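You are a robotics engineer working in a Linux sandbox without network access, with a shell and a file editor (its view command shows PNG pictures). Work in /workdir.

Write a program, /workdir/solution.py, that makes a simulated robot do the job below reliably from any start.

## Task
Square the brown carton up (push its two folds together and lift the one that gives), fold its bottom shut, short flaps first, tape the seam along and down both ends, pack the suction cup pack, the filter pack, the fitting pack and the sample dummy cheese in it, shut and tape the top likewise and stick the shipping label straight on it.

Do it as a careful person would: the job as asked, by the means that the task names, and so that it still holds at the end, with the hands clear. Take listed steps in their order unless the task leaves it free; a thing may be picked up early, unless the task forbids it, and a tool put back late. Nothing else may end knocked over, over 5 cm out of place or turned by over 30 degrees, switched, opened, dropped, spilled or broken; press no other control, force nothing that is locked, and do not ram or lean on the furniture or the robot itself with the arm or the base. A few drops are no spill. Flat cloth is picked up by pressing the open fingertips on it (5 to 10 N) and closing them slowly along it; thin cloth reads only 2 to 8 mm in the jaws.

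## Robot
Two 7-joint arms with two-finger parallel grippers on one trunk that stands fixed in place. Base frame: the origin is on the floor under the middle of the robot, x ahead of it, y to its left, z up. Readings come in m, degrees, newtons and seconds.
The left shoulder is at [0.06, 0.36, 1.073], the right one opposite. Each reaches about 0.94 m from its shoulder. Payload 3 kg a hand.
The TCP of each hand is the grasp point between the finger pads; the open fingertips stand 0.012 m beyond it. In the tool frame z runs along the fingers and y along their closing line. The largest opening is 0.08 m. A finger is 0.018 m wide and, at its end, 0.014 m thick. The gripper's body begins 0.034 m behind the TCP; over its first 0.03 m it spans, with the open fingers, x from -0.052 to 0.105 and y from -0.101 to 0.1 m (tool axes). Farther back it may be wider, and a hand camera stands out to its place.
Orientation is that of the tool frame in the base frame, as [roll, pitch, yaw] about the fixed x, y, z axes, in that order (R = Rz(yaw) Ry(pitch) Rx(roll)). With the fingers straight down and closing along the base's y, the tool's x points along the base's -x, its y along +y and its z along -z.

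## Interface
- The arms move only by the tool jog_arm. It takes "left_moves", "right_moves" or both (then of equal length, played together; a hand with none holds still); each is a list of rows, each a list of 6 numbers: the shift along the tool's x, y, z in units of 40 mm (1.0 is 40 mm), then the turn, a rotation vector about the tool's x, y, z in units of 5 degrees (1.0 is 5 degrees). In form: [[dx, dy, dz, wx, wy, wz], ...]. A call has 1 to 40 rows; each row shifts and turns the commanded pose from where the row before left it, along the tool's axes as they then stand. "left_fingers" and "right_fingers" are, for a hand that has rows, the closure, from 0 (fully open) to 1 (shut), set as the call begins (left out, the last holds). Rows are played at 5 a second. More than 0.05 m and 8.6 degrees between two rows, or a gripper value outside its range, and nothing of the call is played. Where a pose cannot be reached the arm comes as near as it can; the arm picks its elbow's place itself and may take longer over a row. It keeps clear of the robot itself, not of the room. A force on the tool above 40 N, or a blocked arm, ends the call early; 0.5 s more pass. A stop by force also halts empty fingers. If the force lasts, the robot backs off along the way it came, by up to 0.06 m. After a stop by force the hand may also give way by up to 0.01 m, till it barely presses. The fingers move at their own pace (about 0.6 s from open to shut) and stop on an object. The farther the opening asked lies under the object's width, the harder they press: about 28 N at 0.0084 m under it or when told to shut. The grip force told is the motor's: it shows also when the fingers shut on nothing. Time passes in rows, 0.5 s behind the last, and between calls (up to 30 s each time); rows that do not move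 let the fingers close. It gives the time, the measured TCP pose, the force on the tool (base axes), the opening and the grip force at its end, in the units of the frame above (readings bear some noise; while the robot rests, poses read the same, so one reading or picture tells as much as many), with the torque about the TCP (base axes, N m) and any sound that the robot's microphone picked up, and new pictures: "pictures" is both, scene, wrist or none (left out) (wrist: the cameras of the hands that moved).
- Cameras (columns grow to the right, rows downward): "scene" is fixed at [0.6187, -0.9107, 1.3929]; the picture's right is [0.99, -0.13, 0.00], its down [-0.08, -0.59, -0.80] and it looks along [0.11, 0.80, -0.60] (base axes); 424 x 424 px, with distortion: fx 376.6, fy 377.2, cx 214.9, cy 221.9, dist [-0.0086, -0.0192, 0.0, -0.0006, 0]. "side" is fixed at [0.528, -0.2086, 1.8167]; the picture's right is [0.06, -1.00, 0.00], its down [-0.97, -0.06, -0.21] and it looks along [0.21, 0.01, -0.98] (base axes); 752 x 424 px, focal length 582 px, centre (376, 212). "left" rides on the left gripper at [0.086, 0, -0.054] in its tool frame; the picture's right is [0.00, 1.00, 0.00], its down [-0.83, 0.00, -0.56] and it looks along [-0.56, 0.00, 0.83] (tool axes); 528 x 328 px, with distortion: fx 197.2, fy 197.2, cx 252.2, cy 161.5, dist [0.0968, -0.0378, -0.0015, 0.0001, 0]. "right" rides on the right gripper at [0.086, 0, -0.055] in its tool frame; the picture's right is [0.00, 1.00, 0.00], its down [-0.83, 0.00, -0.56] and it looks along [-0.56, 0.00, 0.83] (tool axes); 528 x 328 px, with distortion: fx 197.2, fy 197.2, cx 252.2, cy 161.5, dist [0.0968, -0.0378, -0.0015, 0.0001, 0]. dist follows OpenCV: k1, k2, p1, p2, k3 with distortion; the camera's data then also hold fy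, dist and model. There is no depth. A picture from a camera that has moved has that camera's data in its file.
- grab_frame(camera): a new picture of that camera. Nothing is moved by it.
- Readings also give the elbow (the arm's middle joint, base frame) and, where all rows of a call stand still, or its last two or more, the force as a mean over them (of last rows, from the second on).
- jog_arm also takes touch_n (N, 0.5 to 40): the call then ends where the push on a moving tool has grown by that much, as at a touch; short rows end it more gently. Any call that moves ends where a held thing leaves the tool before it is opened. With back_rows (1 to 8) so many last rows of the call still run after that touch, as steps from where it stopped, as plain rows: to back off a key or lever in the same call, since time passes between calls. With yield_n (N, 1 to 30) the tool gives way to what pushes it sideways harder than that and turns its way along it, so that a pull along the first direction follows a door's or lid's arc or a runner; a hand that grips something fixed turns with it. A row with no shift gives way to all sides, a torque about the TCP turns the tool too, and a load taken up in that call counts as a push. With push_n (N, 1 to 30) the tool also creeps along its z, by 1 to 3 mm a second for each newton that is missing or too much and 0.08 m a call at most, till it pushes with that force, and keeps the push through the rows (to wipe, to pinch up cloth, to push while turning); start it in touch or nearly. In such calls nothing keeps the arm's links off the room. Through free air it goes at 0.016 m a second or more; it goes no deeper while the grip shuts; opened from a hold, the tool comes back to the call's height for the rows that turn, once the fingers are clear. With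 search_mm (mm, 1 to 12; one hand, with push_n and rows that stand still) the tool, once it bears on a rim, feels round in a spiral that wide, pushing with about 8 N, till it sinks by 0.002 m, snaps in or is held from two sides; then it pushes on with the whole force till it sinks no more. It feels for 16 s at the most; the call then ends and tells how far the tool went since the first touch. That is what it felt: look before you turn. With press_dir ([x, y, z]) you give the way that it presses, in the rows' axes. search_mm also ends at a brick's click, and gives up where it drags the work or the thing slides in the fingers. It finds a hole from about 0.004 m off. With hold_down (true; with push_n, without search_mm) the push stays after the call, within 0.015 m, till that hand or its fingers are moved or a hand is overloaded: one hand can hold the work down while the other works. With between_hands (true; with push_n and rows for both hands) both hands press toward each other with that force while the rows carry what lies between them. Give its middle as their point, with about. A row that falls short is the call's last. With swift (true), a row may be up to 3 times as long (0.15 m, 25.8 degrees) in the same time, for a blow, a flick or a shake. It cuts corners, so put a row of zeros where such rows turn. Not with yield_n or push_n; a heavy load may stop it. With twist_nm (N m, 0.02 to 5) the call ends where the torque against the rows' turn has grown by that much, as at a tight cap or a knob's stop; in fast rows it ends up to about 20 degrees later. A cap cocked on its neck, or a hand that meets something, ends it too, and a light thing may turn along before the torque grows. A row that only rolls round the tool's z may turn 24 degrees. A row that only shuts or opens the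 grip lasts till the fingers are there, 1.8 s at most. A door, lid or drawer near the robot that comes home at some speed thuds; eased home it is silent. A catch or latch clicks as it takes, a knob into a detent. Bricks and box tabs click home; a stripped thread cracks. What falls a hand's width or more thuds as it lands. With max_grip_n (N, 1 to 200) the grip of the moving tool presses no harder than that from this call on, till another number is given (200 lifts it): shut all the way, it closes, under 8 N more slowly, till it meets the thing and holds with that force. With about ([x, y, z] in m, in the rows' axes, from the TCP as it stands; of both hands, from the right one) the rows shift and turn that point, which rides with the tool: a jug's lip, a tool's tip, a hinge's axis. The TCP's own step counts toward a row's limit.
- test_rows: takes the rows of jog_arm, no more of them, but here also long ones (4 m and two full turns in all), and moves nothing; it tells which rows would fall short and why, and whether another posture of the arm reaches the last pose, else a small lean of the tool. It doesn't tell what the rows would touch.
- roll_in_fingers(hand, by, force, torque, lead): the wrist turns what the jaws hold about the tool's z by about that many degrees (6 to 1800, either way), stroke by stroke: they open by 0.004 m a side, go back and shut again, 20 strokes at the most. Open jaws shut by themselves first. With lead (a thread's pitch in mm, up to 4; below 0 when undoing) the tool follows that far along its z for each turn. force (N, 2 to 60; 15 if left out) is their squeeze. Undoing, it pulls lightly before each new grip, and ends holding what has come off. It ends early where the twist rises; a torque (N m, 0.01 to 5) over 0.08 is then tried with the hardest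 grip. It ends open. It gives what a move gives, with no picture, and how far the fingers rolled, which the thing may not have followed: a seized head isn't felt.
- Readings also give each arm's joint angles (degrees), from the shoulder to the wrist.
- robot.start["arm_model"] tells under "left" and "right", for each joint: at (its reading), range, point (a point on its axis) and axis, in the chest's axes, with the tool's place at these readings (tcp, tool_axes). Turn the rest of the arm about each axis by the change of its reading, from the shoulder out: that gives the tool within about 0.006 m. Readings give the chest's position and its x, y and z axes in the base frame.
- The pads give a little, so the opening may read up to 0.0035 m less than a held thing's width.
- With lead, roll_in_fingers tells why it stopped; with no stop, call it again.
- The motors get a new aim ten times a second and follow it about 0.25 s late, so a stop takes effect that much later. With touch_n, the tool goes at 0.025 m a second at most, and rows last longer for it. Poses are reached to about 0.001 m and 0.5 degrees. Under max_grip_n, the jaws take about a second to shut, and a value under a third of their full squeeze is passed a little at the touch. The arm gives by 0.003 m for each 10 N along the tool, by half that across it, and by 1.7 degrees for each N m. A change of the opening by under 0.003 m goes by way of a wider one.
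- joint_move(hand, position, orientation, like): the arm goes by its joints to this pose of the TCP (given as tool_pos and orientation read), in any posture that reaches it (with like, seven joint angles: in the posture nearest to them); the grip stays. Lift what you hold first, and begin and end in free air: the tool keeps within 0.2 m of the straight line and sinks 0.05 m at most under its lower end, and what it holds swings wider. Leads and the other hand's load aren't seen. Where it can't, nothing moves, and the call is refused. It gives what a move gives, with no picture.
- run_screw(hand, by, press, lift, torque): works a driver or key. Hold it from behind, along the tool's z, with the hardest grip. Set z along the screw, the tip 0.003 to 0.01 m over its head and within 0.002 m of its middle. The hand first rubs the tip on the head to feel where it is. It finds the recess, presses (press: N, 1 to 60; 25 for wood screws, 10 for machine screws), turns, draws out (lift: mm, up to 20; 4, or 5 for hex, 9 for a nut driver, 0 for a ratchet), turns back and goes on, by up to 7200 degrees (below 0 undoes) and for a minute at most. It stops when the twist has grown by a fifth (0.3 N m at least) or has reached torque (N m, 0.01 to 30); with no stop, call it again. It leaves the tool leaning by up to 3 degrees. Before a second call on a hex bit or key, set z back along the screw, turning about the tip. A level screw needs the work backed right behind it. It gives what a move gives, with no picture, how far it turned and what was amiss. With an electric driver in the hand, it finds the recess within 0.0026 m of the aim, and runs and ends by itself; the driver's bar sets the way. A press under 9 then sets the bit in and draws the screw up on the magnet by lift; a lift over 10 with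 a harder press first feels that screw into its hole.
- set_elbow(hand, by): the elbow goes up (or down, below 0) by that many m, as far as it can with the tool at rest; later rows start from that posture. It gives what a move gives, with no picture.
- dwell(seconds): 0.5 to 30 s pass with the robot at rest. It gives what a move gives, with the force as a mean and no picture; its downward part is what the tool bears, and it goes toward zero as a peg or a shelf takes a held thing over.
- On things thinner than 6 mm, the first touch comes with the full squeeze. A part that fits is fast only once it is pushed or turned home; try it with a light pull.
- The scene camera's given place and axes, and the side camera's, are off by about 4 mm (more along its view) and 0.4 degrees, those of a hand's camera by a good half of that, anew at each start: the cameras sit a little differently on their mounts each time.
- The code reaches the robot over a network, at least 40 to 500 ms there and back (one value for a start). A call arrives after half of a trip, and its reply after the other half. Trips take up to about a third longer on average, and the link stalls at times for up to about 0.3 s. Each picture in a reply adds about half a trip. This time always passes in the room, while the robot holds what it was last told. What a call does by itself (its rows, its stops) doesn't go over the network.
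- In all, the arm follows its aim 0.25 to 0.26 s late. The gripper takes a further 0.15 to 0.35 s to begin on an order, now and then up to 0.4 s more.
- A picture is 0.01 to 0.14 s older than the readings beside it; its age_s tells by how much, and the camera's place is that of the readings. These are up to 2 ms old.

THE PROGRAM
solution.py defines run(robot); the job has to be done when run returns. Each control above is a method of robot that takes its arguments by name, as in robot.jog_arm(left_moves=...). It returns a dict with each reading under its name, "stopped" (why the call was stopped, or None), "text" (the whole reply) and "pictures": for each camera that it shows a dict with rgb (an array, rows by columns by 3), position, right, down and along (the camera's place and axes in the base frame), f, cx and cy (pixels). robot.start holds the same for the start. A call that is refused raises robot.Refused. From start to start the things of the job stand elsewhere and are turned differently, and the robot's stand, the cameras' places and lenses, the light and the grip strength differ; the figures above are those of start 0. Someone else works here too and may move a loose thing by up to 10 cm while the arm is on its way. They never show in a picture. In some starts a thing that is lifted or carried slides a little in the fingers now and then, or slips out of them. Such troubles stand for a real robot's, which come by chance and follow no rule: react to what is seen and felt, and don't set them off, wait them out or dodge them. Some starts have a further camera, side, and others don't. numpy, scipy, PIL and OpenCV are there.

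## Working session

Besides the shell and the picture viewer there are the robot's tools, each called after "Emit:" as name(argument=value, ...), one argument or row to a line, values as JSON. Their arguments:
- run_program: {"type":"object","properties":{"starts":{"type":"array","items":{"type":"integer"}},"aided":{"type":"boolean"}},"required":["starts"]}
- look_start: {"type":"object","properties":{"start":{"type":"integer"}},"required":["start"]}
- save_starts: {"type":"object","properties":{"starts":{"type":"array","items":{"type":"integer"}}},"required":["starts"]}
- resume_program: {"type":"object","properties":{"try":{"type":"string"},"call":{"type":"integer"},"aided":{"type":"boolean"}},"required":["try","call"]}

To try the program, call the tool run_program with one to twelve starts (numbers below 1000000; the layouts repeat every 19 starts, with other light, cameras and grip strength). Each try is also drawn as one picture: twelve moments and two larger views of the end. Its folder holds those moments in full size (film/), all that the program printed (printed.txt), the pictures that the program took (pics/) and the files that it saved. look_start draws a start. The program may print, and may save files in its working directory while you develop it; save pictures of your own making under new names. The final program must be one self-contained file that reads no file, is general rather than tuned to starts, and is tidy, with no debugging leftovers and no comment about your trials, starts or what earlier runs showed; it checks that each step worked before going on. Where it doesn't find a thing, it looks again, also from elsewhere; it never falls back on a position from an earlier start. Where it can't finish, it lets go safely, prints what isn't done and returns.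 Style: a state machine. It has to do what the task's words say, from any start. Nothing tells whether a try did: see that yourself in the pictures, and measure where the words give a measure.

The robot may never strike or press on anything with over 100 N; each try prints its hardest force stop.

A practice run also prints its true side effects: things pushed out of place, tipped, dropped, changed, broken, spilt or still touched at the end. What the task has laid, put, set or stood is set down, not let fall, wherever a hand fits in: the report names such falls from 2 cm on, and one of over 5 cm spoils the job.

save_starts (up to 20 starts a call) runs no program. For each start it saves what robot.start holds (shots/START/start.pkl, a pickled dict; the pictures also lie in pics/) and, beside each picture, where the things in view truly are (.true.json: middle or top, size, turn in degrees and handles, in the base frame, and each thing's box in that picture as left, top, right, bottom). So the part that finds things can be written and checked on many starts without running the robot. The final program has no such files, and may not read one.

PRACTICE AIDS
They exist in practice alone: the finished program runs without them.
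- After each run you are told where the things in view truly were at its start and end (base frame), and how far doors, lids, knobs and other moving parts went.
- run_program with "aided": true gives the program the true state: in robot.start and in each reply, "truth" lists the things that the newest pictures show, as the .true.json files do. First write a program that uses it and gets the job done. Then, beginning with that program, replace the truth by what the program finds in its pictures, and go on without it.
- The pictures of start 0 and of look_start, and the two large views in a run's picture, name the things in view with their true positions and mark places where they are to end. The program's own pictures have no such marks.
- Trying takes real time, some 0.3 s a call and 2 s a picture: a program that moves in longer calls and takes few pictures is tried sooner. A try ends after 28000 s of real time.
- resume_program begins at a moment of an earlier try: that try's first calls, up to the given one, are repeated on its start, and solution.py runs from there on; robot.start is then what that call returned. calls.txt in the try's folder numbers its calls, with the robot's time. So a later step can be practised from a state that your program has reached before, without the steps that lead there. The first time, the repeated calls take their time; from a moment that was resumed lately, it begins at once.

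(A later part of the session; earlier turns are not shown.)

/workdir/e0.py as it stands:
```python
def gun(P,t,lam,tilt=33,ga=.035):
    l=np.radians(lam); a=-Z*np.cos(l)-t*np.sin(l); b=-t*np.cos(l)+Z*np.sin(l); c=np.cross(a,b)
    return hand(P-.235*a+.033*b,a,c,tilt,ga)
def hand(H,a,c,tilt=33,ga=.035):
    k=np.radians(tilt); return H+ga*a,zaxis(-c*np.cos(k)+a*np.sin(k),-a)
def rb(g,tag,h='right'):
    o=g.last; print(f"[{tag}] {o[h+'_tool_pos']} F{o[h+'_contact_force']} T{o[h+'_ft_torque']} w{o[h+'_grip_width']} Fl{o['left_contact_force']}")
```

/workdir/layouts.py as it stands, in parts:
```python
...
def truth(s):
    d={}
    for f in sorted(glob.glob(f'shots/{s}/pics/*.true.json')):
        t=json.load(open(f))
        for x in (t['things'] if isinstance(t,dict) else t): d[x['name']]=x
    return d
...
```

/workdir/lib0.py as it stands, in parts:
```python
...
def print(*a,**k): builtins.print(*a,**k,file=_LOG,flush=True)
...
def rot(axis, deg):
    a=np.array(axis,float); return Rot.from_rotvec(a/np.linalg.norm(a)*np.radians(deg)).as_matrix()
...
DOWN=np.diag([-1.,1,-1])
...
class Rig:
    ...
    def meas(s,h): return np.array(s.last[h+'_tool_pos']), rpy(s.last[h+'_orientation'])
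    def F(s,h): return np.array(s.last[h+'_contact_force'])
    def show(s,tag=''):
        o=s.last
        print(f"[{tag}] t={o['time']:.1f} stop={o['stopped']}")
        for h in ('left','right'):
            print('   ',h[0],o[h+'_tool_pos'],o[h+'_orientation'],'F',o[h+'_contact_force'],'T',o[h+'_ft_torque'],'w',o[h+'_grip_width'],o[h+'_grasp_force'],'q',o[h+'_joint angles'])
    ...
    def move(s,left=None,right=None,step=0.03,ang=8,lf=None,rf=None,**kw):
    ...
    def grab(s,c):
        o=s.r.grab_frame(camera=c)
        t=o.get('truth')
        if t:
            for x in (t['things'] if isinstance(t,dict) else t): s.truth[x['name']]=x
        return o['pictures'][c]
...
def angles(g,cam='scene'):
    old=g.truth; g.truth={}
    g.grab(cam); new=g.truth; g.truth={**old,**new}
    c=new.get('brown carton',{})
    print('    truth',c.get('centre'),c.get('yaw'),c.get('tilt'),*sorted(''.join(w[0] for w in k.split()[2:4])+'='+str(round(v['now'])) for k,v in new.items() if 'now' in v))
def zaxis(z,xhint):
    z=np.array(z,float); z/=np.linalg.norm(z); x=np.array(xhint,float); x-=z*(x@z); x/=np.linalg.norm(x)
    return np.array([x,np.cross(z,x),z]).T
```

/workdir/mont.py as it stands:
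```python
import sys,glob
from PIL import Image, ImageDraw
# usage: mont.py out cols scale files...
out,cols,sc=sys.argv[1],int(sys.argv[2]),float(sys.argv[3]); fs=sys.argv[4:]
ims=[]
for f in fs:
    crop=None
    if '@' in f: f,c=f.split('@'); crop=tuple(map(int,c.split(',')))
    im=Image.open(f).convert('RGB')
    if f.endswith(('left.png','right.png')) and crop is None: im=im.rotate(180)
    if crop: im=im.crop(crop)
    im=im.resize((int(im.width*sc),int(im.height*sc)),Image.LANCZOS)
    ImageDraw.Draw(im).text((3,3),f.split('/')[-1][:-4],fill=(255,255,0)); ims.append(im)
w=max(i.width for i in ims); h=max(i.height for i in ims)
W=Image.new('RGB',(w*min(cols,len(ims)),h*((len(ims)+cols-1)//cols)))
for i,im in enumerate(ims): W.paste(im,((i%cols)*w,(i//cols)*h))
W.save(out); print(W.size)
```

View /workdir/v/a.png

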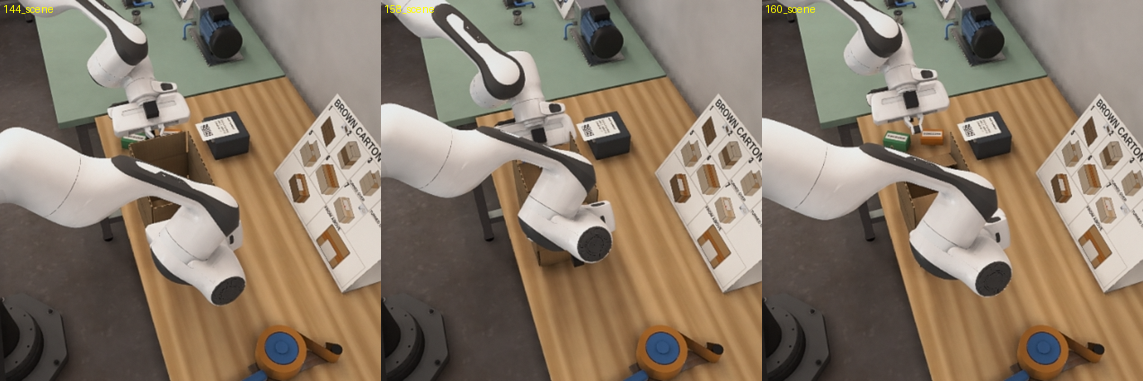

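```bash
cd /workdir
cat >> e0.py <<'E'
def box(g):
    g.grab('scene'); T=g.truth
    c=T['brown carton inside']; return np.array(c['top']),c['yaw']
E
cat > e1.py <<'E'
def run(robot):
    g=Rig(robot); C,yaw=box(g); print(C,yaw); C[2]=.912
    R=zaxis(-Z,-Y); p=C+.077*X+.062*Z
    g.move(left=(np.array([.6,.1,1.05]),zaxis(-Z,Y)),right=[(g.cmd['right'][0]+.08*Z,g.cmd['right'][1]),(p+.06*Z,R),(p,R)],rf=.5)
    g.move(right=[(p,R)]*4,rf=1); rb(g,'pinch')
    W=np.array([.69,-.17,.912]); path=[]
    for f in np.linspace(0,1,10):
        Q=rot(Z,(-180-yaw)*f); path.append((C+(W-C)*f+Q@(p-C),Q@R))
    g.move(right=path,step=.015,ang=5); angles(g)
    p,R=path[-1]; g.move(right=[(p,R)]*4,rf=.5); g.move(right=(p+.05*Z,R)); angles(g)
    C,yaw=box(g); print(C,yaw); C[2]=.912
    def pose(sg,d,h,tau):
        s=sg*Y; t=np.radians(tau); z=-s*np.cos(t)-Z*np.sin(t)
        return C+(.076-d)*s+h*Z-.012*z,zaxis(z,-Z)
    def both(L,**k): g.move(left=[pose(1,*x) for x in L],right=[pose(-1,*x) for x in L],**k)
    both([(-.05,.12,45),(-.03,.055,30),(-.008,.055,30)],lf=1,rf=1); g.show()
    for b in (5,10,15,20,25,30,40):
        t=np.radians(b); x=(.055*np.sin(t)-.005*np.cos(t),.055*np.cos(t)+.005*np.sin(t),30)
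        both([x]*4,step=.005); print(b,g.F('left'),g.F('right'),end=''); angles(g)
E
cat lib0.py e0.py e1.py > solution.py; tail -1 runs/017_start2/calls.txt
```

```text
133 218.6 s grab_frame
```

Emit:
resume_program(
  try="017_start2",
  call=133,
  aided=true,
)

```text
start 2: the program ran to its end; ended at 255 s after 24 calls; force stops 1, the hardest at 46 N; side effects: sp carton back bottom is still touched; sp carton front bottom is still touched; picture: runs/018_start2/film.png
truly, at the start (base frame, m): brown carton middle [0.665, -0.135, 0.742], turned -91.0 degrees; suction cup pack middle [0.629, 0.198, 0.758], turned 148.0 degrees; brown carton inside top [0.623, -0.134, 0.818], turned -91.0 degrees; filter pack middle [0.646, 0.057, 0.76], turned 95.0 degrees; fitting pack middle [0.74, 0.186, 0.754], turned 160.0 degrees; sample dummy cheese middle [0.776, 0.021, 0.758], turned -95.0 degrees; shipping label middle [0.87, 0.115, 0.815], turned -90.0 degrees; brown carton back bottom flap middle [0.576, -0.283, 0.751], turned to 0.0 degrees (shut 90.0, open 0.0); brown carton right bottom flap middle [0.579, -0.313, 0.744], turned to -0.0 degrees (shut 90.0, open 0.0); brown carton front bottom flap middle [0.579, -0.133, 0.742], turned to 0.0 degrees (shut 90.0, open 0.0); brown carton left bottom flap middle [0.584, -0.103, 0.748], turned to 0.0 degrees (shut 90.0, open 0.0); brown carton back wall middle [0.662, -0.285, 0.751], turned to 178.0 degrees (shut 90.0, open 0.0); brown carton right wall middle [0.662, -0.315, 0.744], turned to 2.0 degrees (shut 90.0, open 0.0); brown carton left wall middle [0.666, -0.105, 0.748], turned to 2.0 degrees (shut 90.0, open 0.0); brown carton back top flap middle [0.749, -0.287, 0.751],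 turned to 0.0 degrees (shut 90.0, open 0.0); brown carton right top flap middle [0.744, -0.317, 0.744], turned to -0.0 degrees (shut 90.0, open 0.0)
truly, at the end (base frame, m): brown carton middle [0.698, -0.093, 0.864], turned 177.0 degrees; suction cup pack middle [0.629, 0.198, 0.758], turned 148.0 degrees; brown carton inside top [0.695, -0.169, 0.906], turned 177.0 degrees; filter pack middle [0.646, 0.057, 0.76], turned 95.0 degrees; fitting pack middle [0.74, 0.186, 0.754], turned 160.0 degrees; shipping label middle [0.87, 0.115, 0.815], turned -90.0 degrees; brown carton front bottom flap middle [0.698, -0.097, 0.95], turned to 6.9 degrees (shut 90.0, open 0.0); brown carton back bottom flap middle [0.692, -0.242, 0.95], turned to 6.9 degrees (shut 90.0, open 0.0); brown carton back wall middle [0.692, -0.246, 0.864], turned to 90.1 degrees (shut 90.0, open 0.0); brown carton left bottom flap middle [0.766, -0.173, 0.923], turned to 67.6 degrees (shut 90.0, open 0.0); brown carton right bottom flap middle [0.623, -0.166, 0.923], turned to 67.7 degrees (shut 90.0, open 0.0); brown carton left wall middle [0.802, -0.174, 0.864], turned to 89.9 degrees (shut 90.0, open 0.0); brown carton right wall middle [0.588, -0.165, 0.864], turned to 89.9 degrees (shut 90.0, open 0.0); brown carton front top flap middle [0.698, -0.093, 0.778], turned to -0.1 degrees (shut 90.0, open 0.0); brown carton back top flap middle [0.692, -0.246, 0.778], turned to 1.0 degrees (shut 90.0, open 0.0); brown carton right top flap middle [0.588, -0.165, 0.782], turned to 0.1 degrees (shut 90.0, open 0.0)
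truly, parts that move: brown carton back bottom flap turns from 90 (shut) to 0 (open) degrees: 0 at the start, -0.3 to 7.4 on the way, 6.9 at the end; brown carton right bottom flap turns from 90 (shut) to 0 (open) degrees: -0 at the start, -1.3 to 119.3 on the way, 67.7 at the end; brown carton front bottom flap turns from 90 (shut) to 0 (open) degrees: 0 at the start, 0 to 7.5 on the way, 6.9 at the end; brown carton left bottom flap turns from 90 (shut) to 0 (open) degrees: 0 at the start, -1.4 to 119.8 on the way, 67.6 at the end; brown carton back wall turns from 90 (shut) to 0 (open) degrees: 178 at the start, 90.1 to 178 on the way, 90.1 at the end; brown carton right wall turns from 90 (shut) to 0 (open) degrees: 2 at the start, 2 to 89.9 on the way, 89.9 at the end; brown carton left wall turns from 90 (shut) to 0 (open) degrees: 2 at the start, 2 to 89.9 on the way, 89.9 at the end; brown carton back top flap turns from 90 (shut) to 0 (open) degrees: 0 at the start, -0.3 to 1.2 on the way, 1 at the end
```

```bash
cd /workdir; cut -c1-220 runs/018_start2/log.txt
```

```text
[ 0.655 -0.152  0.906] -89.0
[pinch] [0.7321, -0.1522, 0.9741] F[0.1, 1.1, 0.0] T[0.0, 0.03, 0.04] w0.003 Fl[0.5, -1.4, 0.0]
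    truth [0.692, -0.092, 0.864] 179.0 90 bb=0 bt=0 bw=90 fb=1 lb=67 lt=-1 lw=90 rb=67 rt=0 rw=90
    truth [0.692, -0.092, 0.864] 179.0 90 bb=0 bt=0 bw=90 fb=1 lb=67 lt=-1 lw=90 rb=67 rt=0 rw=90
[ 0.69  -0.169  0.906] 179.0
[] t=241.1 stop=None
    l [0.6903, -0.0737, 0.973] [-179.8, 60.2, 90.3] F [1.4, 0.8, 0.8] T [-0.02, 0.03, 0.02] w 0.0 20.4 q [-7.4, 46.8, 45.3, 92.1, 45.8, 34.2, -104.9]
    r [0.6902, -0.2636, 0.974] [-179.6, 60.2, -89.8] F [0.4, -0.1, 0.2] T [0.03, -0.03, 0.01] w 0.0003 20.3 q [10.3, 29.1, -18.9, 102.7, 70.5, 80.8, -131.2]
5 [-0.5  2.1  1.9] [-0.4 -3.2  0.2]    truth [0.691, -0.091, 0.864] 180.0 90 bb=5 bt=0 bw=91 fb=5 ft=1 lb=67 lw=89 rb=67 rt=0 rw=89
10 [-0.7  8.9  0.8] [ 1.2 -8.8 -0.4]    truth [0.693, -0.092, 0.864] 179.0 90 bb=7 bt=0 bw=90 fb=7 ft=1 lb=67 lw=90 rb=67 rt=0 rw=90
15 [-1.3 15.7  1.7] [  0.6 -15.9   1.8]    truth [0.695, -0.092, 0.864] 178.0 90 bb=7 bt=0 bw=90 fb=7 ft=1 lb=67 lw=90 rb=67 rt=0 rw=90
20 [-2.8 23.8  1.8] [  2.2 -23.4   2.2]    truth [0.697, -0.092, 0.864] 178.0 90 bb=7 bt=0 bw=90 fb=7 ft=0 lb=68 lw=90 rb=68 rt=0 rw=90
25 [-2.9 30.6  6. ] [  0.  -29.8   4.6]    truth [0.698, -0.093, 0.864] 177.0 90 bb=7 bt=1 bw=90 fb=7 ft=0 lb=68 lw=90 rb=68 rt=0 rw=90
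30 [-4.9 37.9  8.4] [  0.4 -38.9   7.6]    truth [0.699, -0.093, 0.864] 177.0 90 bb=7 bt=1 bw=90 fb=8 ft=0 lb=68 lw=90 rb=68 rt=0 rw=90
   >> stops so far: 1, the hardest at 46 N
STOP stopped in row 2 (left hand): the force on the tool passed its limit at 46 N (the readings
40 [0.7 2.4 1.8] [ 0.3 -2.2 -0.5]    truth [0.698, -0.093, 0.864] 177.0 90 bb=7 bt=1 bw=90 fb=7 ft=0 lb=68 lw=90 rb=68 rt=0 rw=90
```

```bash
cd /workdir
grep -n "" runs/018_start2/calls.txt | sed -n '133,146p'
cat >> e0.py <<'E'
class Box:
    def __init__(s,C,yaw,rim): s.C=np.array([C[0],C[1],rim]); s.s=rot(Z,yaw)@X; s.n=np.cross(Z,s.s)
    def at(s,a,n,h): return s.C+a*s.s+n*s.n+h*Z
def aim(tip,way,tilt,cam=-1):
    t=np.radians(tilt); z=way*np.cos(t)-Z*np.sin(t)
    return tip-.012*z,zaxis(z,cam*(way*np.sin(t)+Z*np.cos(t)))
def flap(B,side,a,beta,tilt,face=1,r=.058):
    b=np.radians(beta); w=-side*B.n; m=face*(-w*np.cos(b)+Z*np.sin(b))
    p,R=aim(B.at(a,side*.076,0)+r*(w*np.sin(b)+Z*np.cos(b)),w,tilt)
    return p+m*(.002+.009*abs(m@R[:,0])),R
def up(p,d): return p[0]+d*Z,p[1]
def off(p,d): return p[0]+d,p[1]
def fb(g,tag): print(tag,g.F('left'),g.F('right'),end=''); angles(g)
E
cat > e1.py <<'E'
def run(robot):
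    g=Rig(robot); C,yaw=box(g); B=Box(C,yaw-180,.912)
    L=[flap(B,1,0,b,t,-1) for b,t in((10,70),(-15,70),(-40,70),(-65,75),(-90,80),(-112,85))]
    R=[flap(B,-1,0,b,t,-1) for b,t in((10,70),(-15,70),(-40,70),(-65,75),(-90,80),(-112,85))]
    g.move(left=[up(L[0],.06),L[0]],right=[up(R[0],.06),R[0]],lf=1,rf=1); fb(g,'in')
    g.move(left=L,right=R,step=.01); fb(g,'spread')
    g.move(left=up(L[-1],.07),right=up(R[-1],.07)); fb(g,'free')
    C,yaw=box(g); B=Box(C,yaw-180,.912)
    H=aim(B.at(0,-.045,-.008),B.n,90)
    g.move(left=[off(flap(B,1,-.03,-80,35),.03*B.n+.05*Z)],right=[up(H,.08)],rf=0)
    g.move(right=[H]*3,step=.01); fb(g,'hold')
    g.move(left=[off(flap(B,1,-.03,-80,35),.03*B.n)]+[flap(B,1,-.03,b,35) for b in (-80,-60,-40,-20,0)],step=.012); fb(g,'l0')
    g.move(left=[flap(B,1,-.03,b,35,r=.053) for b in (20,40,60)],step=.012); fb(g,'l60')
    g.move(left=[flap(B,1,-.03,b,38,r=.05) for b in (75,90)],step=.008); fb(g,'l90')
    g.move(right=[up(H,.07),off(flap(B,-1,.04,-80,35),-.03*B.n+.06*Z),off(flap(B,-1,.04,-80,35),-.03*B.n)],rf=0); fb(g,'r')
    g.move(right=[flap(B,-1,.04,b,35) for b in (-80,-60,-40,-20,0)],step=.012,rf=1); fb(g,'r0')
    g.move(right=[flap(B,-1,.04,b,38,r=.05) for b in (20,40,60,75,90)],step=.01); fb(g,'r90')
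E
cat lib0.py e0.py e1.py > solution.py
```

```text
133:133 218.6 s grab_frame
134:134 219.1 s grab_frame
135:135 223.6 s jog_arm
136:136 225.8 s jog_arm
137:137 232.3 s jog_arm
138:138 232.6 s grab_frame
139:139 234.7 s jog_arm
140:140 235.8 s jog_arm
141:141 236.1 s grab_frame
142:142 236.5 s grab_frame
143:143 241.1 s jog_arm
144:144 242.9 s jog_arm
145:145 243.2 s grab_frame
146:146 244.9 s jog_arm
```

Emit:
resume_program(
  try="018_start2",
  call=141,
  aided=true,
)

```text
start 2: the program ran to its end; ended at 272 s after 23 calls; force stops 0; side effects: sp carton back bottom is still touched; sp carton front bottom is still touched; picture: runs/019_start2/film.png
truly, at the start (base frame, m): brown carton middle [0.665, -0.135, 0.742], turned -91.0 degrees; suction cup pack middle [0.629, 0.198, 0.758], turned 148.0 degrees; brown carton inside top [0.623, -0.134, 0.818], turned -91.0 degrees; filter pack middle [0.646, 0.057, 0.76], turned 95.0 degrees; fitting pack middle [0.74, 0.186, 0.754], turned 160.0 degrees; sample dummy cheese middle [0.776, 0.021, 0.758], turned -95.0 degrees; shipping label middle [0.87, 0.115, 0.815], turned -90.0 degrees; brown carton back bottom flap middle [0.576, -0.283, 0.751], turned to 0.0 degrees (shut 90.0, open 0.0); brown carton right bottom flap middle [0.579, -0.313, 0.744], turned to -0.0 degrees (shut 90.0, open 0.0); brown carton front bottom flap middle [0.579, -0.133, 0.742], turned to 0.0 degrees (shut 90.0, open 0.0); brown carton left bottom flap middle [0.584, -0.103, 0.748], turned to 0.0 degrees (shut 90.0, open 0.0); brown carton back wall middle [0.662, -0.285, 0.751], turned to 178.0 degrees (shut 90.0, open 0.0); brown carton right wall middle [0.662, -0.315, 0.744], turned to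 2.0 degrees (shut 90.0, open 0.0); brown carton left wall middle [0.666, -0.105, 0.748], turned to 2.0 degrees (shut 90.0, open 0.0); brown carton back top flap middle [0.749, -0.287, 0.751], turned to 0.0 degrees (shut 90.0, open 0.0); brown carton right top flap middle [0.744, -0.317, 0.744], turned to -0.0 degrees (shut 90.0, open 0.0)
truly, at the end (base frame, m): brown carton middle [0.69, -0.091, 0.864], turned -180.0 degrees; brown carton inside top [0.691, -0.168, 0.906], turned -180.0 degrees; filter pack middle [0.646, 0.057, 0.76], turned 95.0 degrees; sample dummy cheese middle [0.776, 0.021, 0.758], turned -95.0 degrees; shipping label middle [0.87, 0.115, 0.815], turned -90.0 degrees; brown carton front bottom flap middle [0.691, -0.129, 0.914], turned to 86.4 degrees (shut 90.0, open 0.0); brown carton back bottom flap middle [0.688, -0.207, 0.915], turned to 86.0 degrees (shut 90.0, open 0.0); brown carton left bottom flap middle [0.758, -0.167, 0.908], turned to 89.5 degrees (shut 90.0, open 0.0); brown carton right bottom flap middle [0.621, -0.169, 0.908], turned to 89.5 degrees (shut 90.0, open 0.0); brown carton back wall middle [0.688, -0.245, 0.864], turned to 91.1 degrees (shut 90.0, open 0.0); brown carton left wall middle [0.796, -0.168, 0.864], turned to 88.9 degrees (shut 90.0, open 0.0); brown carton right wall middle [0.582, -0.169, 0.864], turned to 88.9 degrees (shut 90.0, open 0.0); brown carton front top flap middle [0.69, -0.094, 0.778], turned to 3.5 degrees (shut 90.0, open 0.0); brown carton back top flap middle [0.688, -0.246, 0.778], turned to -0.8 degrees (shut 90.0, open 0.0); brown carton left top flap middle [0.797, -0.168, 0.781], turned to -1.2 degrees (shut 90.0, open 0.0); brown carton right top flap middle [0.582, -0.169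, 0.781], turned to 0.1 degrees (shut 90.0, open 0.0)
truly, parts that move: brown carton back bottom flap turns from 90 (shut) to 0 (open) degrees: 0 at the start, -108.5 to 86 on the way, 86 at the end; brown carton right bottom flap turns from 90 (shut) to 0 (open) degrees: -0 at the start, -0 to 95.2 on the way, 89.5 at the end; brown carton front bottom flap turns from 90 (shut) to 0 (open) degrees: 0 at the start, -107.9 to 87.4 on the way, 86.4 at the end; brown carton left bottom flap turns from 90 (shut) to 0 (open) degrees: 0 at the start, 0 to 96.2 on the way, 89.5 at the end; brown carton back wall turns from 90 (shut) to 0 (open) degrees: 178 at the start, 90.3 to 178 on the way, 91.1 at the end; brown carton right wall turns from 90 (shut) to 0 (open) degrees: 2 at the start, 2 to 89.7 on the way, 88.9 at the end; brown carton left wall turns from 90 (shut) to 0 (open) degrees: 2 at the start, 2 to 89.7 on the way, 88.9 at the end; brown carton back top flap turns from 90 (shut) to 0 (open) degrees: 0 at the start, -1 to 2.8 on the way, -0.8 at the end
```

```bash
cd /workdir; cut -c1-220 runs/019_start2/log.txt; python3 mont.py v/a.png 4 .85 $(ls runs/019_start2/pics/*.png | tail -9 | sed -n '1p;3p;6p;9p')
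```

```text
in [-0.4  0.6  0.1] [-0.4  0.  -0.2]    truth [0.692, -0.092, 0.864] 179.0 90 bb=0 bt=0 bw=90 fb=1 ft=1 lb=67 lw=90 rb=67 rt=0 rw=90
spread [ 0.1 -0.5  5.3] [-1.   0.5  4.7]    truth [0.69, -0.095, 0.864] 179.0 90 bb=-108 bt=1 bw=91 fb=-108 ft=0 lb=67 lt=-1 lw=89 rb=67 rw=89
free [ 0.5 -0.1 -0.6] [-0.3 -0.8 -0.6]    truth [0.691, -0.095, 0.864] 179.0 90 bb=-56 bt=1 bw=91 fb=-56 ft=0 lb=67 lt=-1 lw=89 rb=67 rw=89
hold [0.7 0.6 0.7] [ 0.  -0.1  3.5]    truth [0.691, -0.095, 0.864] 179.0 90 bb=-56 bt=1 bw=91 fb=-56 lb=95 lt=-1 lw=89 rb=94 rt=0 rw=89
l0 [-0.2  1.7 -0.3] [-0.7 -2.6  2.7]    truth [0.69, -0.095, 0.869] 179.0 92 bb=-56 bt=-1 bw=91 fb=-4 lb=96 lt=-1 lw=89 rb=95 rt=0 rw=89
l60 [0.9 3.6 3.6] [ 0.7 -1.3  2.8]    truth [0.69, -0.097, 0.864] 179.0 90 bb=-56 bt=3 bw=91 fb=55 ft=0 lb=95 lt=-1 lw=89 rb=94 rt=0 rw=89
l90 [0.4 2.7 5.2] [-0.6 -2.6  3. ]    truth [0.69, -0.096, 0.864] 179.0 90 bb=-56 bt=3 bw=91 fb=85 ft=1 lb=95 lt=-1 lw=89 rb=94 rt=0 rw=89
r [ 1.2 -0.1  3.8] [-0.7  0.7  0.1]    truth [0.69, -0.097, 0.864] 179.0 90 bb=-56 bt=3 bw=91 fb=86 ft=0 lb=90 lw=89 rb=89 rt=0 rw=89
r0 [0.6 0.6 3.8] [ 0.2 -1.7 -1.2]    truth [0.69, -0.096, 0.864] 180.0 89 bb=-2 bt=1 bw=91 fb=87 ft=-1 lb=90 lt=-1 lw=89 rb=90 rt=0 rw=89
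r90 [0.  0.1 4.5] [-1.2 -1.   6.3]    truth [0.69, -0.091, 0.864] -180.0 90 bb=86 bt=-1 bw=91 fb=86 ft=4 lb=90 lt=-1 lw=89 rb=90 rt=0 rw=89
(1440, 360)
```

View /workdir/v/a.png

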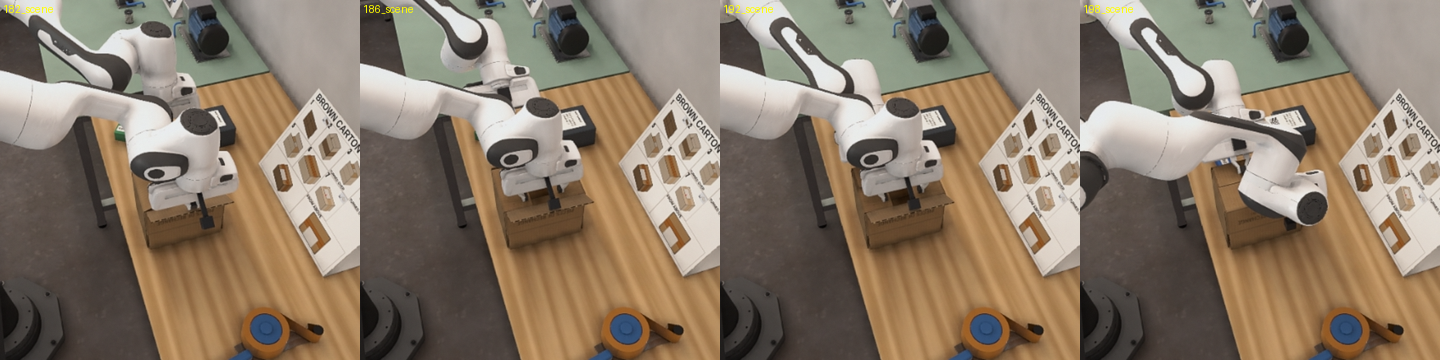

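```bash
cd /workdir; tail -1 runs/019_start2/calls.txt; cat > e1.py <<'E'
def run(robot):
    g=Rig(robot); C,yaw=box(g); B=Box(C,yaw%360-180,.912); print(B.C,B.s)
    S=aim(B.at(-.082,0,.006),B.s,60)
    g.move(left=[flap(B,1,-.03,b,38,r=.05) for b in (70,45,20)]+[up(flap(B,1,-.03,20,38,r=.05),.06),off(S,.085*Z-.01*B.s),up(S,.01)],lf=.3,step=.015); fb(g,'str')
    g.move(left=[g.cmd['left']]*12,push_n=16,press_dir=list(S[1].T@-Z),hold_down=True); fb(g,'hold'); print(g.meas('left')[0])
    g.move(right=[off(g.cmd['right'],.05*Z-.03*B.n),(np.array([.66,-.6,1.0]),DOWN)],rf=.2); g.grab('right')
    G=g.truth['blue tape gun']; H=np.array(G['handles'][0]); a=rot(Z,G['yaw'])@X
    p,R=hand(H,a,Z,20)
    g.move(right=[(p+.08*Z,R),(p,R)]); g.move(right=[(p,R)]*5,rf=1); rb(g,'grip')
    g.move(right=[(p+.03*Z,R),(p+.12*Z,R)],step=.01)
    t=-B.s; P=B.at(.109+.012,0,-.05)
    g.move(right=[(p+.3*Z,R),gun(P+.09*Z-.02*t,t,12),gun(P-.02*t,t,12)],step=.02,ang=5); g.show('wall'); g.grab('scene'); print(g.truth['blue tape gun'])
    g.move(right=gun(P+.015*t,t,12),touch_n=3,step=.003); rb(g,'touch'); fb(g,'')
E
cat lib0.py e0.py e1.py > solution.py
```

```text
164 272.0 s grab_frame
```

Emit:
resume_program(
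  try="019_start2",
  call=164,
  aided=true,
)

```text
start 2: the program crashed; ended at 288 s after 7 calls; force stops 0; side effects: sp carton back bottom is still touched; sp carton front bottom is still touched; picture: runs/020_start2/film.png
truly, at the start (base frame, m): brown carton middle [0.665, -0.135, 0.742], turned -91.0 degrees; suction cup pack middle [0.629, 0.198, 0.758], turned 148.0 degrees; brown carton inside top [0.623, -0.134, 0.818], turned -91.0 degrees; filter pack middle [0.646, 0.057, 0.76], turned 95.0 degrees; fitting pack middle [0.74, 0.186, 0.754], turned 160.0 degrees; sample dummy cheese middle [0.776, 0.021, 0.758], turned -95.0 degrees; shipping label middle [0.87, 0.115, 0.815], turned -90.0 degrees; brown carton back bottom flap middle [0.576, -0.283, 0.751], turned to 0.0 degrees (shut 90.0, open 0.0); brown carton right bottom flap middle [0.579, -0.313, 0.744], turned to -0.0 degrees (shut 90.0, open 0.0); brown carton front bottom flap middle [0.579, -0.133, 0.742], turned to 0.0 degrees (shut 90.0, open 0.0); brown carton left bottom flap middle [0.584, -0.103, 0.748], turned to 0.0 degrees (shut 90.0, open 0.0); brown carton back wall middle [0.662, -0.285, 0.751], turned to 178.0 degrees (shut 90.0, open 0.0); brown carton right wall middle [0.662, -0.315, 0.744], turned to 2.0 degrees (shut 90.0, open 0.0); brown carton left wall middle [0.666, -0.105, 0.748], turned to 2.0 degrees (shut 90.0, open 0.0); brown carton back top flap middle [0.749, -0.287, 0.751], turned to 0.0 degrees (shut 90.0, open 0.0); brown carton right top flap middle [0.744, -0.317, 0.744], turned to -0.0 degrees (shut 90.0, open 0.0)
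truly, at the end (base frame, m): brown carton middle [0.695, -0.091, 0.864], turned 180.0 degrees; suction cup pack middle [0.629, 0.198, 0.758], turned 148.0 degrees; brown carton inside top [0.695, -0.168, 0.906], turned 180.0 degrees; filter pack middle [0.646, 0.057, 0.76], turned 95.0 degrees; fitting pack middle [0.74, 0.186, 0.754], turned 160.0 degrees; sample dummy cheese middle [0.776, 0.021, 0.758], turned -95.0 degrees; shipping label middle [0.87, 0.115, 0.815], turned -90.0 degrees; brown carton right bottom flap middle [0.623, -0.169, 0.908], turned to 90.0 degrees (shut 90.0, open 0.0); brown carton right wall middle [0.585, -0.167, 0.864], turned to 87.7 degrees (shut 90.0, open 0.0); brown carton back bottom flap middle [0.689, -0.207, 0.912], turned to 90.3 degrees (shut 90.0, open 0.0); brown carton front bottom flap middle [0.695, -0.129, 0.912], turned to 90.3 degrees (shut 90.0, open 0.0); brown carton back wall middle [0.688, -0.245, 0.864], turned to 92.3 degrees (shut 90.0, open 0.0); brown carton right top flap middle [0.585, -0.167, 0.781], turned to 0.1 degrees (shut 90.0, open 0.0); brown carton left bottom flap middle [0.76, -0.167, 0.908], turned to 90.0 degrees (shut 90.0, open 0.0); brown carton back top flap middle [0.688, -0.245, 0.778], turned to -0.1 degrees (shut 90.0, open 0.0); brown carton front top flap middle [0.695, -0.092, 0.778], turned to 1.2 degrees (shut 90.0, open 0.0)
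truly, parts that move: brown carton back bottom flap turns from 90 (shut) to 0 (open) degrees: 0 at the start, -108.5 to 90.3 on the way, 90.3 at the end; brown carton right bottom flap turns from 90 (shut) to 0 (open) degrees: -0 at the start, -0 to 95.2 on the way, 90 at the end; brown carton front bottom flap turns from 90 (shut) to 0 (open) degrees: 0 at the start, -107.9 to 90.3 on the way, 90.3 at the end; brown carton left bottom flap turns from 90 (shut) to 0 (open) degrees: 0 at the start, 0 to 96.2 on the way, 90 at the end; brown carton back wall turns from 90 (shut) to 0 (open) degrees: 178 at the start, 90.3 to 178 on the way, 92.3 at the end; brown carton right wall turns from 90 (shut) to 0 (open) degrees: 2 at the start, 2 to 89.7 on the way, 87.7 at the end; brown carton left wall turns from 90 (shut) to 0 (open) degrees: 2 at the start, 2 to 89.7 on the way, 87.7 at the end; brown carton back top flap turns from 90 (shut) to 0 (open) degrees: 0 at the start, -1 to 2.8 on the way, -0.1 at the end
Traceback (most recent call last):
  File "solution.py", line 127, in run
    G=g.truth['blue tape gun']; H=np.array(G['handles'][0]); a=rot(Z,G['yaw'])@X
      ~~~~~~~^^^^^^^^^^^^^^^^^
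KeyError: 'blue tape gun'
```

```bash
cd /workdir; cut -c1-220 runs/020_start2/log.txt; tail -1 runs/020_start2/calls.txt; python3 mont.py v/a.png 2 1.3 $(ls runs/020_start2/pics/*scene.png | tail -3 | sed -n '1p;3p')
```

```text
[ 0.691 -0.168  0.912] [1. 0. 0.]
str [-0.5  0.1  2.7] [ 0.3 -0.2  4.7]    truth [0.695, -0.091, 0.864] 180.0 90 bb=87 bt=-1 bw=92 fb=80 lb=89 lw=88 rb=90 rt=0 rw=88
hold [-2.8  0.2 16.5] [ 0.2 -0.2 -0.1]    truth [0.695, -0.091, 0.864] 180.0 90 bb=90 bt=0 bw=92 fb=90 lb=90 lw=88 rb=90 rt=0 rw=88
[ 0.6038 -0.1678  0.9282]
171 287.5 s grab_frame
(1102, 551)
```

View /workdir/v/a.png

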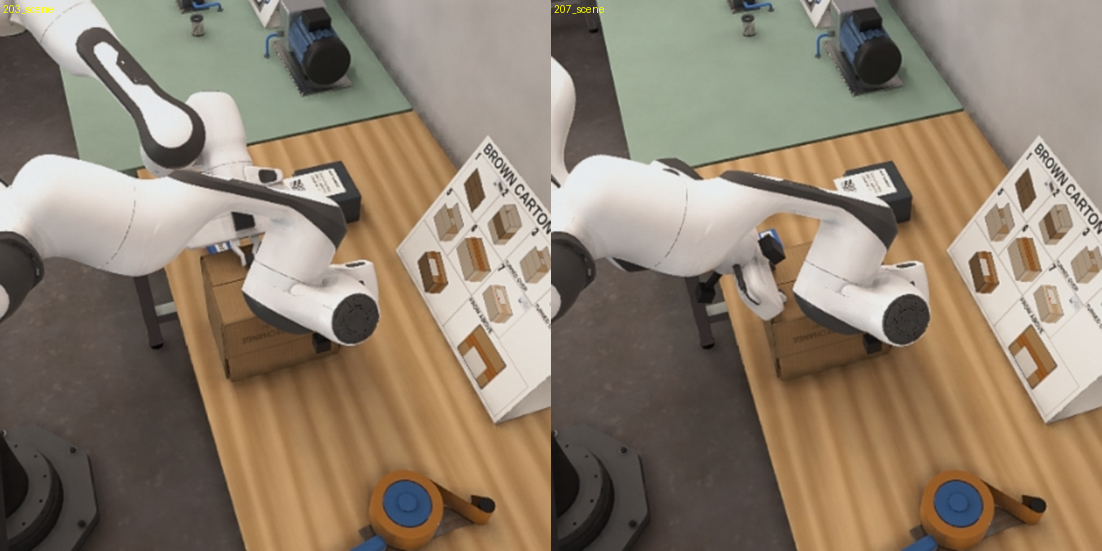

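```bash
cd /workdir; cat > e1.py <<'E'
def run(robot):
    g=Rig(robot); B=Box([.692,-.168],0,.912)
    H=np.array([.655,-.62,.769]); a=rot(Z,10)@X
    p,R=hand(H,a,Z,20)
    g.move(right=[(p+.08*Z,R),(p,R)]); g.move(right=[(p,R)]*5,rf=1); rb(g,'grip')
    g.move(right=[(p+.03*Z,R),(p+.12*Z,R)],step=.01)
    t=-B.s; P=B.at(.109+.012,0,-.05)
    g.move(right=[(p+.3*Z,R),gun(P+.09*Z-.02*t,t,12),gun(P-.02*t,t,12)],step=.02,ang=5); g.show('wall'); g.grab('scene'); print(g.truth.get('blue tape gun'))
    g.move(right=gun(P+.015*t,t,12),touch_n=3,step=.003); rb(g,'touch'); fb(g,'')
    p,R=g.meas('right'); print(p-gun(P,t,12)[0])
    for k in (1,2,3):
        g.move(right=[(p+.001*k*t,R)]*4); rb(g,'push')
    for k in (1,2,3,4):
        g.move(right=[(p+.003*t+.01*k*Z,R)]*4,step=.004); rb(g,'up')
    fb(g,''); g.grab('side')
E
cat lib0.py e0.py e1.py > solution.py
```

```text
(no output)
```

Emit:
resume_program(
  try="020_start2",
  call=171,
  aided=true,
)

```text
start 2: the program ran to its end; ended at 322 s after 16 calls; force stops 0; side effects: sp carton back bottom is still touched; sp carton front bottom is still touched; sp gun is still touched; picture: runs/021_start2/film.png
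truly, at the start (base frame, m): brown carton middle [0.665, -0.135, 0.742], turned -91.0 degrees; suction cup pack middle [0.629, 0.198, 0.758], turned 148.0 degrees; brown carton inside top [0.623, -0.134, 0.818], turned -91.0 degrees; filter pack middle [0.646, 0.057, 0.76], turned 95.0 degrees; fitting pack middle [0.74, 0.186, 0.754], turned 160.0 degrees; sample dummy cheese middle [0.776, 0.021, 0.758], turned -95.0 degrees; shipping label middle [0.87, 0.115, 0.815], turned -90.0 degrees; brown carton back bottom flap middle [0.576, -0.283, 0.751], turned to 0.0 degrees (shut 90.0, open 0.0); brown carton right bottom flap middle [0.579, -0.313, 0.744], turned to -0.0 degrees (shut 90.0, open 0.0); brown carton front bottom flap middle [0.579, -0.133, 0.742], turned to 0.0 degrees (shut 90.0, open 0.0); brown carton left bottom flap middle [0.584, -0.103, 0.748], turned to 0.0 degrees (shut 90.0, open 0.0); brown carton back wall middle [0.662, -0.285, 0.751], turned to 178.0 degrees (shut 90.0, open 0.0); brown carton right wall middle [0.662, -0.315, 0.744], turned to 2.0 degrees (shut 90.0, open 0.0); brown carton left wall middle [0.666, -0.105, 0.748], turned to 2.0 degrees (shut 90.0, open 0.0); brown carton back top flap middle [0.749, -0.287, 0.751], turned to 0.0 degrees (shut 90.0, open 0.0); brown carton right top flap middle [0.744, -0.317, 0.744], turned to -0.0 degrees (shut 90.0, open 0.0)
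truly, at the end (base frame, m): brown carton middle [0.695, -0.091, 0.864], turned 180.0 degrees; suction cup pack middle [0.629, 0.198, 0.758], turned 148.0 degrees; brown carton inside top [0.695, -0.168, 0.906], turned 180.0 degrees; filter pack middle [0.646, 0.057, 0.76], turned 95.0 degrees; fitting pack middle [0.74, 0.186, 0.754], turned 160.0 degrees; sample dummy cheese middle [0.776, 0.021, 0.758], turned -95.0 degrees; shipping label middle [0.87, 0.115, 0.815], turned -90.0 degrees; brown carton right bottom flap middle [0.623, -0.169, 0.908], turned to 90.0 degrees (shut 90.0, open 0.0); brown carton right wall middle [0.585, -0.167, 0.864], turned to 87.7 degrees (shut 90.0, open 0.0); blue tape gun middle [0.831, -0.16, 1.053], turned 31.0 degrees; brown carton back bottom flap middle [0.689, -0.207, 0.912], turned to 90.3 degrees (shut 90.0, open 0.0); brown carton front bottom flap middle [0.695, -0.129, 0.912], turned to 90.3 degrees (shut 90.0, open 0.0); brown carton back wall middle [0.688, -0.245, 0.864], turned to 92.3 degrees (shut 90.0, open 0.0); brown carton right top flap middle [0.585, -0.167, 0.781], turned to 0.1 degrees (shut 90.0, open 0.0); brown carton left bottom flap middle [0.76, -0.167, 0.908], turned to 90.0 degrees (shut 90.0, open 0.0); brown carton back top flap middle [0.688, -0.245, 0.778], turned to -0.0 degrees (shut 90.0, open 0.0)
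truly, parts that move: brown carton back bottom flap turns from 90 (shut) to 0 (open) degrees: 0 at the start, 0 to 90.3 on the way, 90.3 at the end; brown carton right bottom flap turns from 90 (shut) to 0 (open) degrees: -0 at the start, -0 to 90 on the way, 90 at the end; brown carton front bottom flap turns from 90 (shut) to 0 (open) degrees: 0 at the start, 0 to 90.3 on the way, 90.3 at the end; brown carton left bottom flap turns from 90 (shut) to 0 (open) degrees: 0 at the start, 0 to 90 on the way, 90 at the end; brown carton back wall turns from 90 (shut) to 0 (open) degrees: 178 at the start, 91.1 to 178 on the way, 92.3 at the end; brown carton right wall turns from 90 (shut) to 0 (open) degrees: 2 at the start, 2 to 88.9 on the way, 87.7 at the end; brown carton left wall turns from 90 (shut) to 0 (open) degrees: 2 at the start, 2 to 87.7 on the way, 87.7 at the end; brown carton back top flap turns from 90 (shut) to 0 (open) degrees: 0 at the start, -0.8 to 0 on the way, -0 at the end
```

```bash
cd /workdir; cut -c1-220 runs/021_start2/log.txt; tail -1 runs/021_start2/calls.txt; python3 mont.py v/a.png 2 1.3 $(ls runs/021_start2/pics/*scene.png | tail -1) $(ls runs/021_start2/pics/*side.png | tail -1)@200,0,624,424
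```

```text
[grip] [0.6906, -0.6141, 0.769] F[0.2, 0.1, 0.2] T[0.05, 0.13, 0.07] w0.022 Fl[-2.5, -1.4, 16.3]
[wall] t=304.4 stop=None
    l [0.604, -0.1682, 0.9283] [-179.9, 30.1, -180.0] F [-3.0, 0.6, 16.4] T [0.07, 0.06, 0.02] w 0.056 0.1 q [62.1, 39.4, -18.9, 92.1, -20.4, 31.4, 65.1]
    r [0.8244, -0.1684, 1.0642] [158.1, -55.1, 108.1] F [-0.6, 0.1, -3.9] T [-0.07, 0.15, -0.04] w 0.0218 28.7 q [18.3, 43.8, -23.8, 69.3, 77.4, 77.7, 59.8]
{'name': 'blue tape gun', 'centre': [0.854, -0.159, 1.013], 'size': [0.307, 0.125, 0.058], 'yaw': 34.0, 'tilt': 98, 'foot_top_z': [0.847, 1.179], 'handles': [[0.817, -0.172, 1.1]]}
STOP stopped in row 10 (right hand): the force on the tool changed by as much as was asked; the
[touch] [0.8016, -0.1679, 1.0632] F[1.7, 0.4, -4.1] T[-0.09, -0.11, -0.08] w0.0218 Fl[-2.6, -0.4, 17.1]
 [-2.6 -0.4 17.1] [ 1.7  0.4 -4.1]    truth [0.695, -0.091, 0.864] 180.0 90 bb=90 bt=0 bw=92 fb=90 lb=90 rb=90 rt=0 rw=88
[-0.0021  0.0001 -0.0013]
[push] [0.8016, -0.1676, 1.0631] F[3.1, -0.7, -2.4] T[-0.03, -0.51, -0.13] w0.0221 Fl[-1.6, -1.3, 16.9]
[push] [0.8008, -0.1679, 1.0628] F[3.2, 0.0, -3.5] T[-0.12, -0.5, -0.14] w0.0221 Fl[-1.7, 0.6, 16.0]
[push] [0.8001, -0.1678, 1.0631] F[4.1, -0.5, -3.7] T[-0.12, -0.64, -0.16] w0.0221 Fl[-2.6, 0.3, 16.1]
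[up] [0.8001, -0.1686, 1.0733] F[3.1, -0.3, -2.9] T[-0.11, -0.6, -0.14] w0.0221 Fl[-1.8, -0.6, 15.9]
[up] [0.7999, -0.1687, 1.0835] F[5.2, 0.6, -4.5] T[-0.1, -0.58, -0.16] w0.0221 Fl[-2.5, 1.0, 17.1]
[up] [0.8004, -0.1694, 1.0933] F[2.8, 1.0, -4.9] T[-0.09, -0.47, -0.14] w0.0221 Fl[-2.6, -0.2, 17.1]
[up] [0.8016, -0.1689, 1.1038] F[2.7, -0.4, -4.7] T[-0.08, -0.37, -0.11] w0.0221 Fl[-1.9, -0.7, 17.2]
 [-1.9 -0.7 17.2] [ 2.7 -0.4 -4.7]    truth [0.695, -0.091, 0.864] 180.0 90 bb=90 bt=0 bw=92 fb=90 lb=90 rb=90 rt=0 rw=88
187 321.7 s grab_frame
(1102, 551)
```

View /workdir/v/a.png

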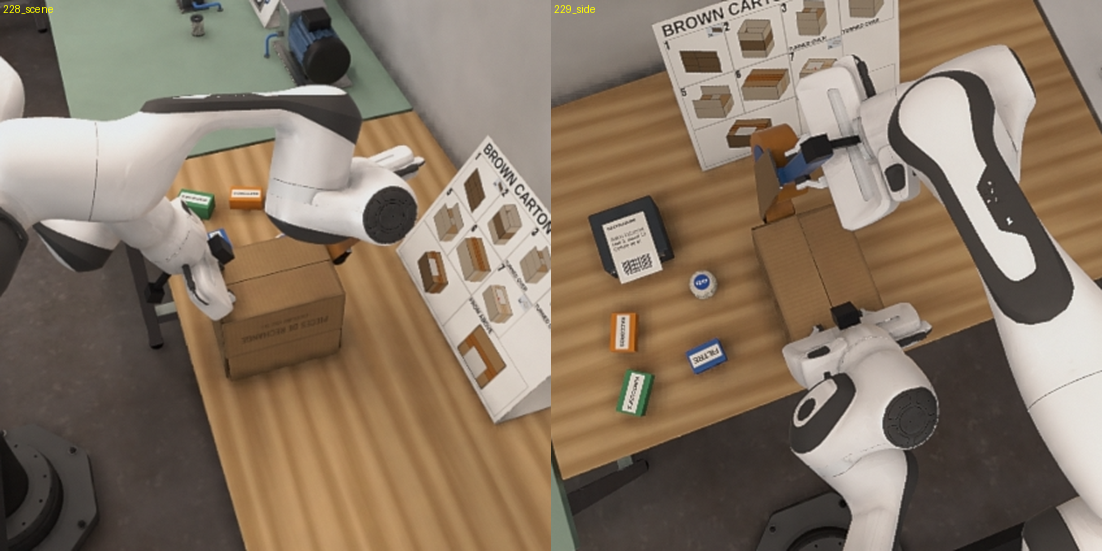

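```bash
cd /workdir; sed -n '172,178p' runs/021_start2/calls.txt; cat > e1.py <<'E'
def run(robot):
    g=Rig(robot); B=Box([.692,-.168],0,.912); t=-B.s; K=25
    P=B.at(.109+.012,0,-.05); g.grab('right')
    g.move(right=gun(P-.02*t,t,12,K)); g.grab('scene'); print(g.truth.get('blue tape gun'))
    g.move(right=gun(P+.015*t,t,12,K),touch_n=3,step=.003); rb(g,'touch')
    p,R=g.meas('right'); e=p-gun(P,t,12,K)[0]; print(e); e[1:]=0
    def go(P,lam,tag): g.move(right=[gun(P+e,t,lam,K)]*4,step=.004); rb(g,tag)
    for k in (2,4,6): go(P+.001*k*t,12,'push')
    for k in (1,2,3,4,5): go(P+.006*t+.01*k*Z,12,'up')
    E=B.at(.109,0,.002)
    for b in (30,60,90): go(E+.012*(-t*np.cos(np.radians(b))+Z*np.sin(np.radians(b)))+.005*t*np.cos(np.radians(b))-.002*Z,12,'edge')
    for k in (1,2,4,7): go(E+.01*Z+.01*k*t,12,'top')
    fb(g,''); g.grab('side'); g.grab('left'); print(g.truth.get('blue tape gun')); print([k for k in g.truth if 'tape' in k])
E
cat lib0.py e0.py e1.py > solution.py
```

```text
172 290.3 s jog_arm
173 292.8 s jog_arm
174 296.0 s jog_arm
175 304.4 s jog_arm
176 304.7 s grab_frame
177 307.6 s jog_arm
178 307.9 s grab_frame
```

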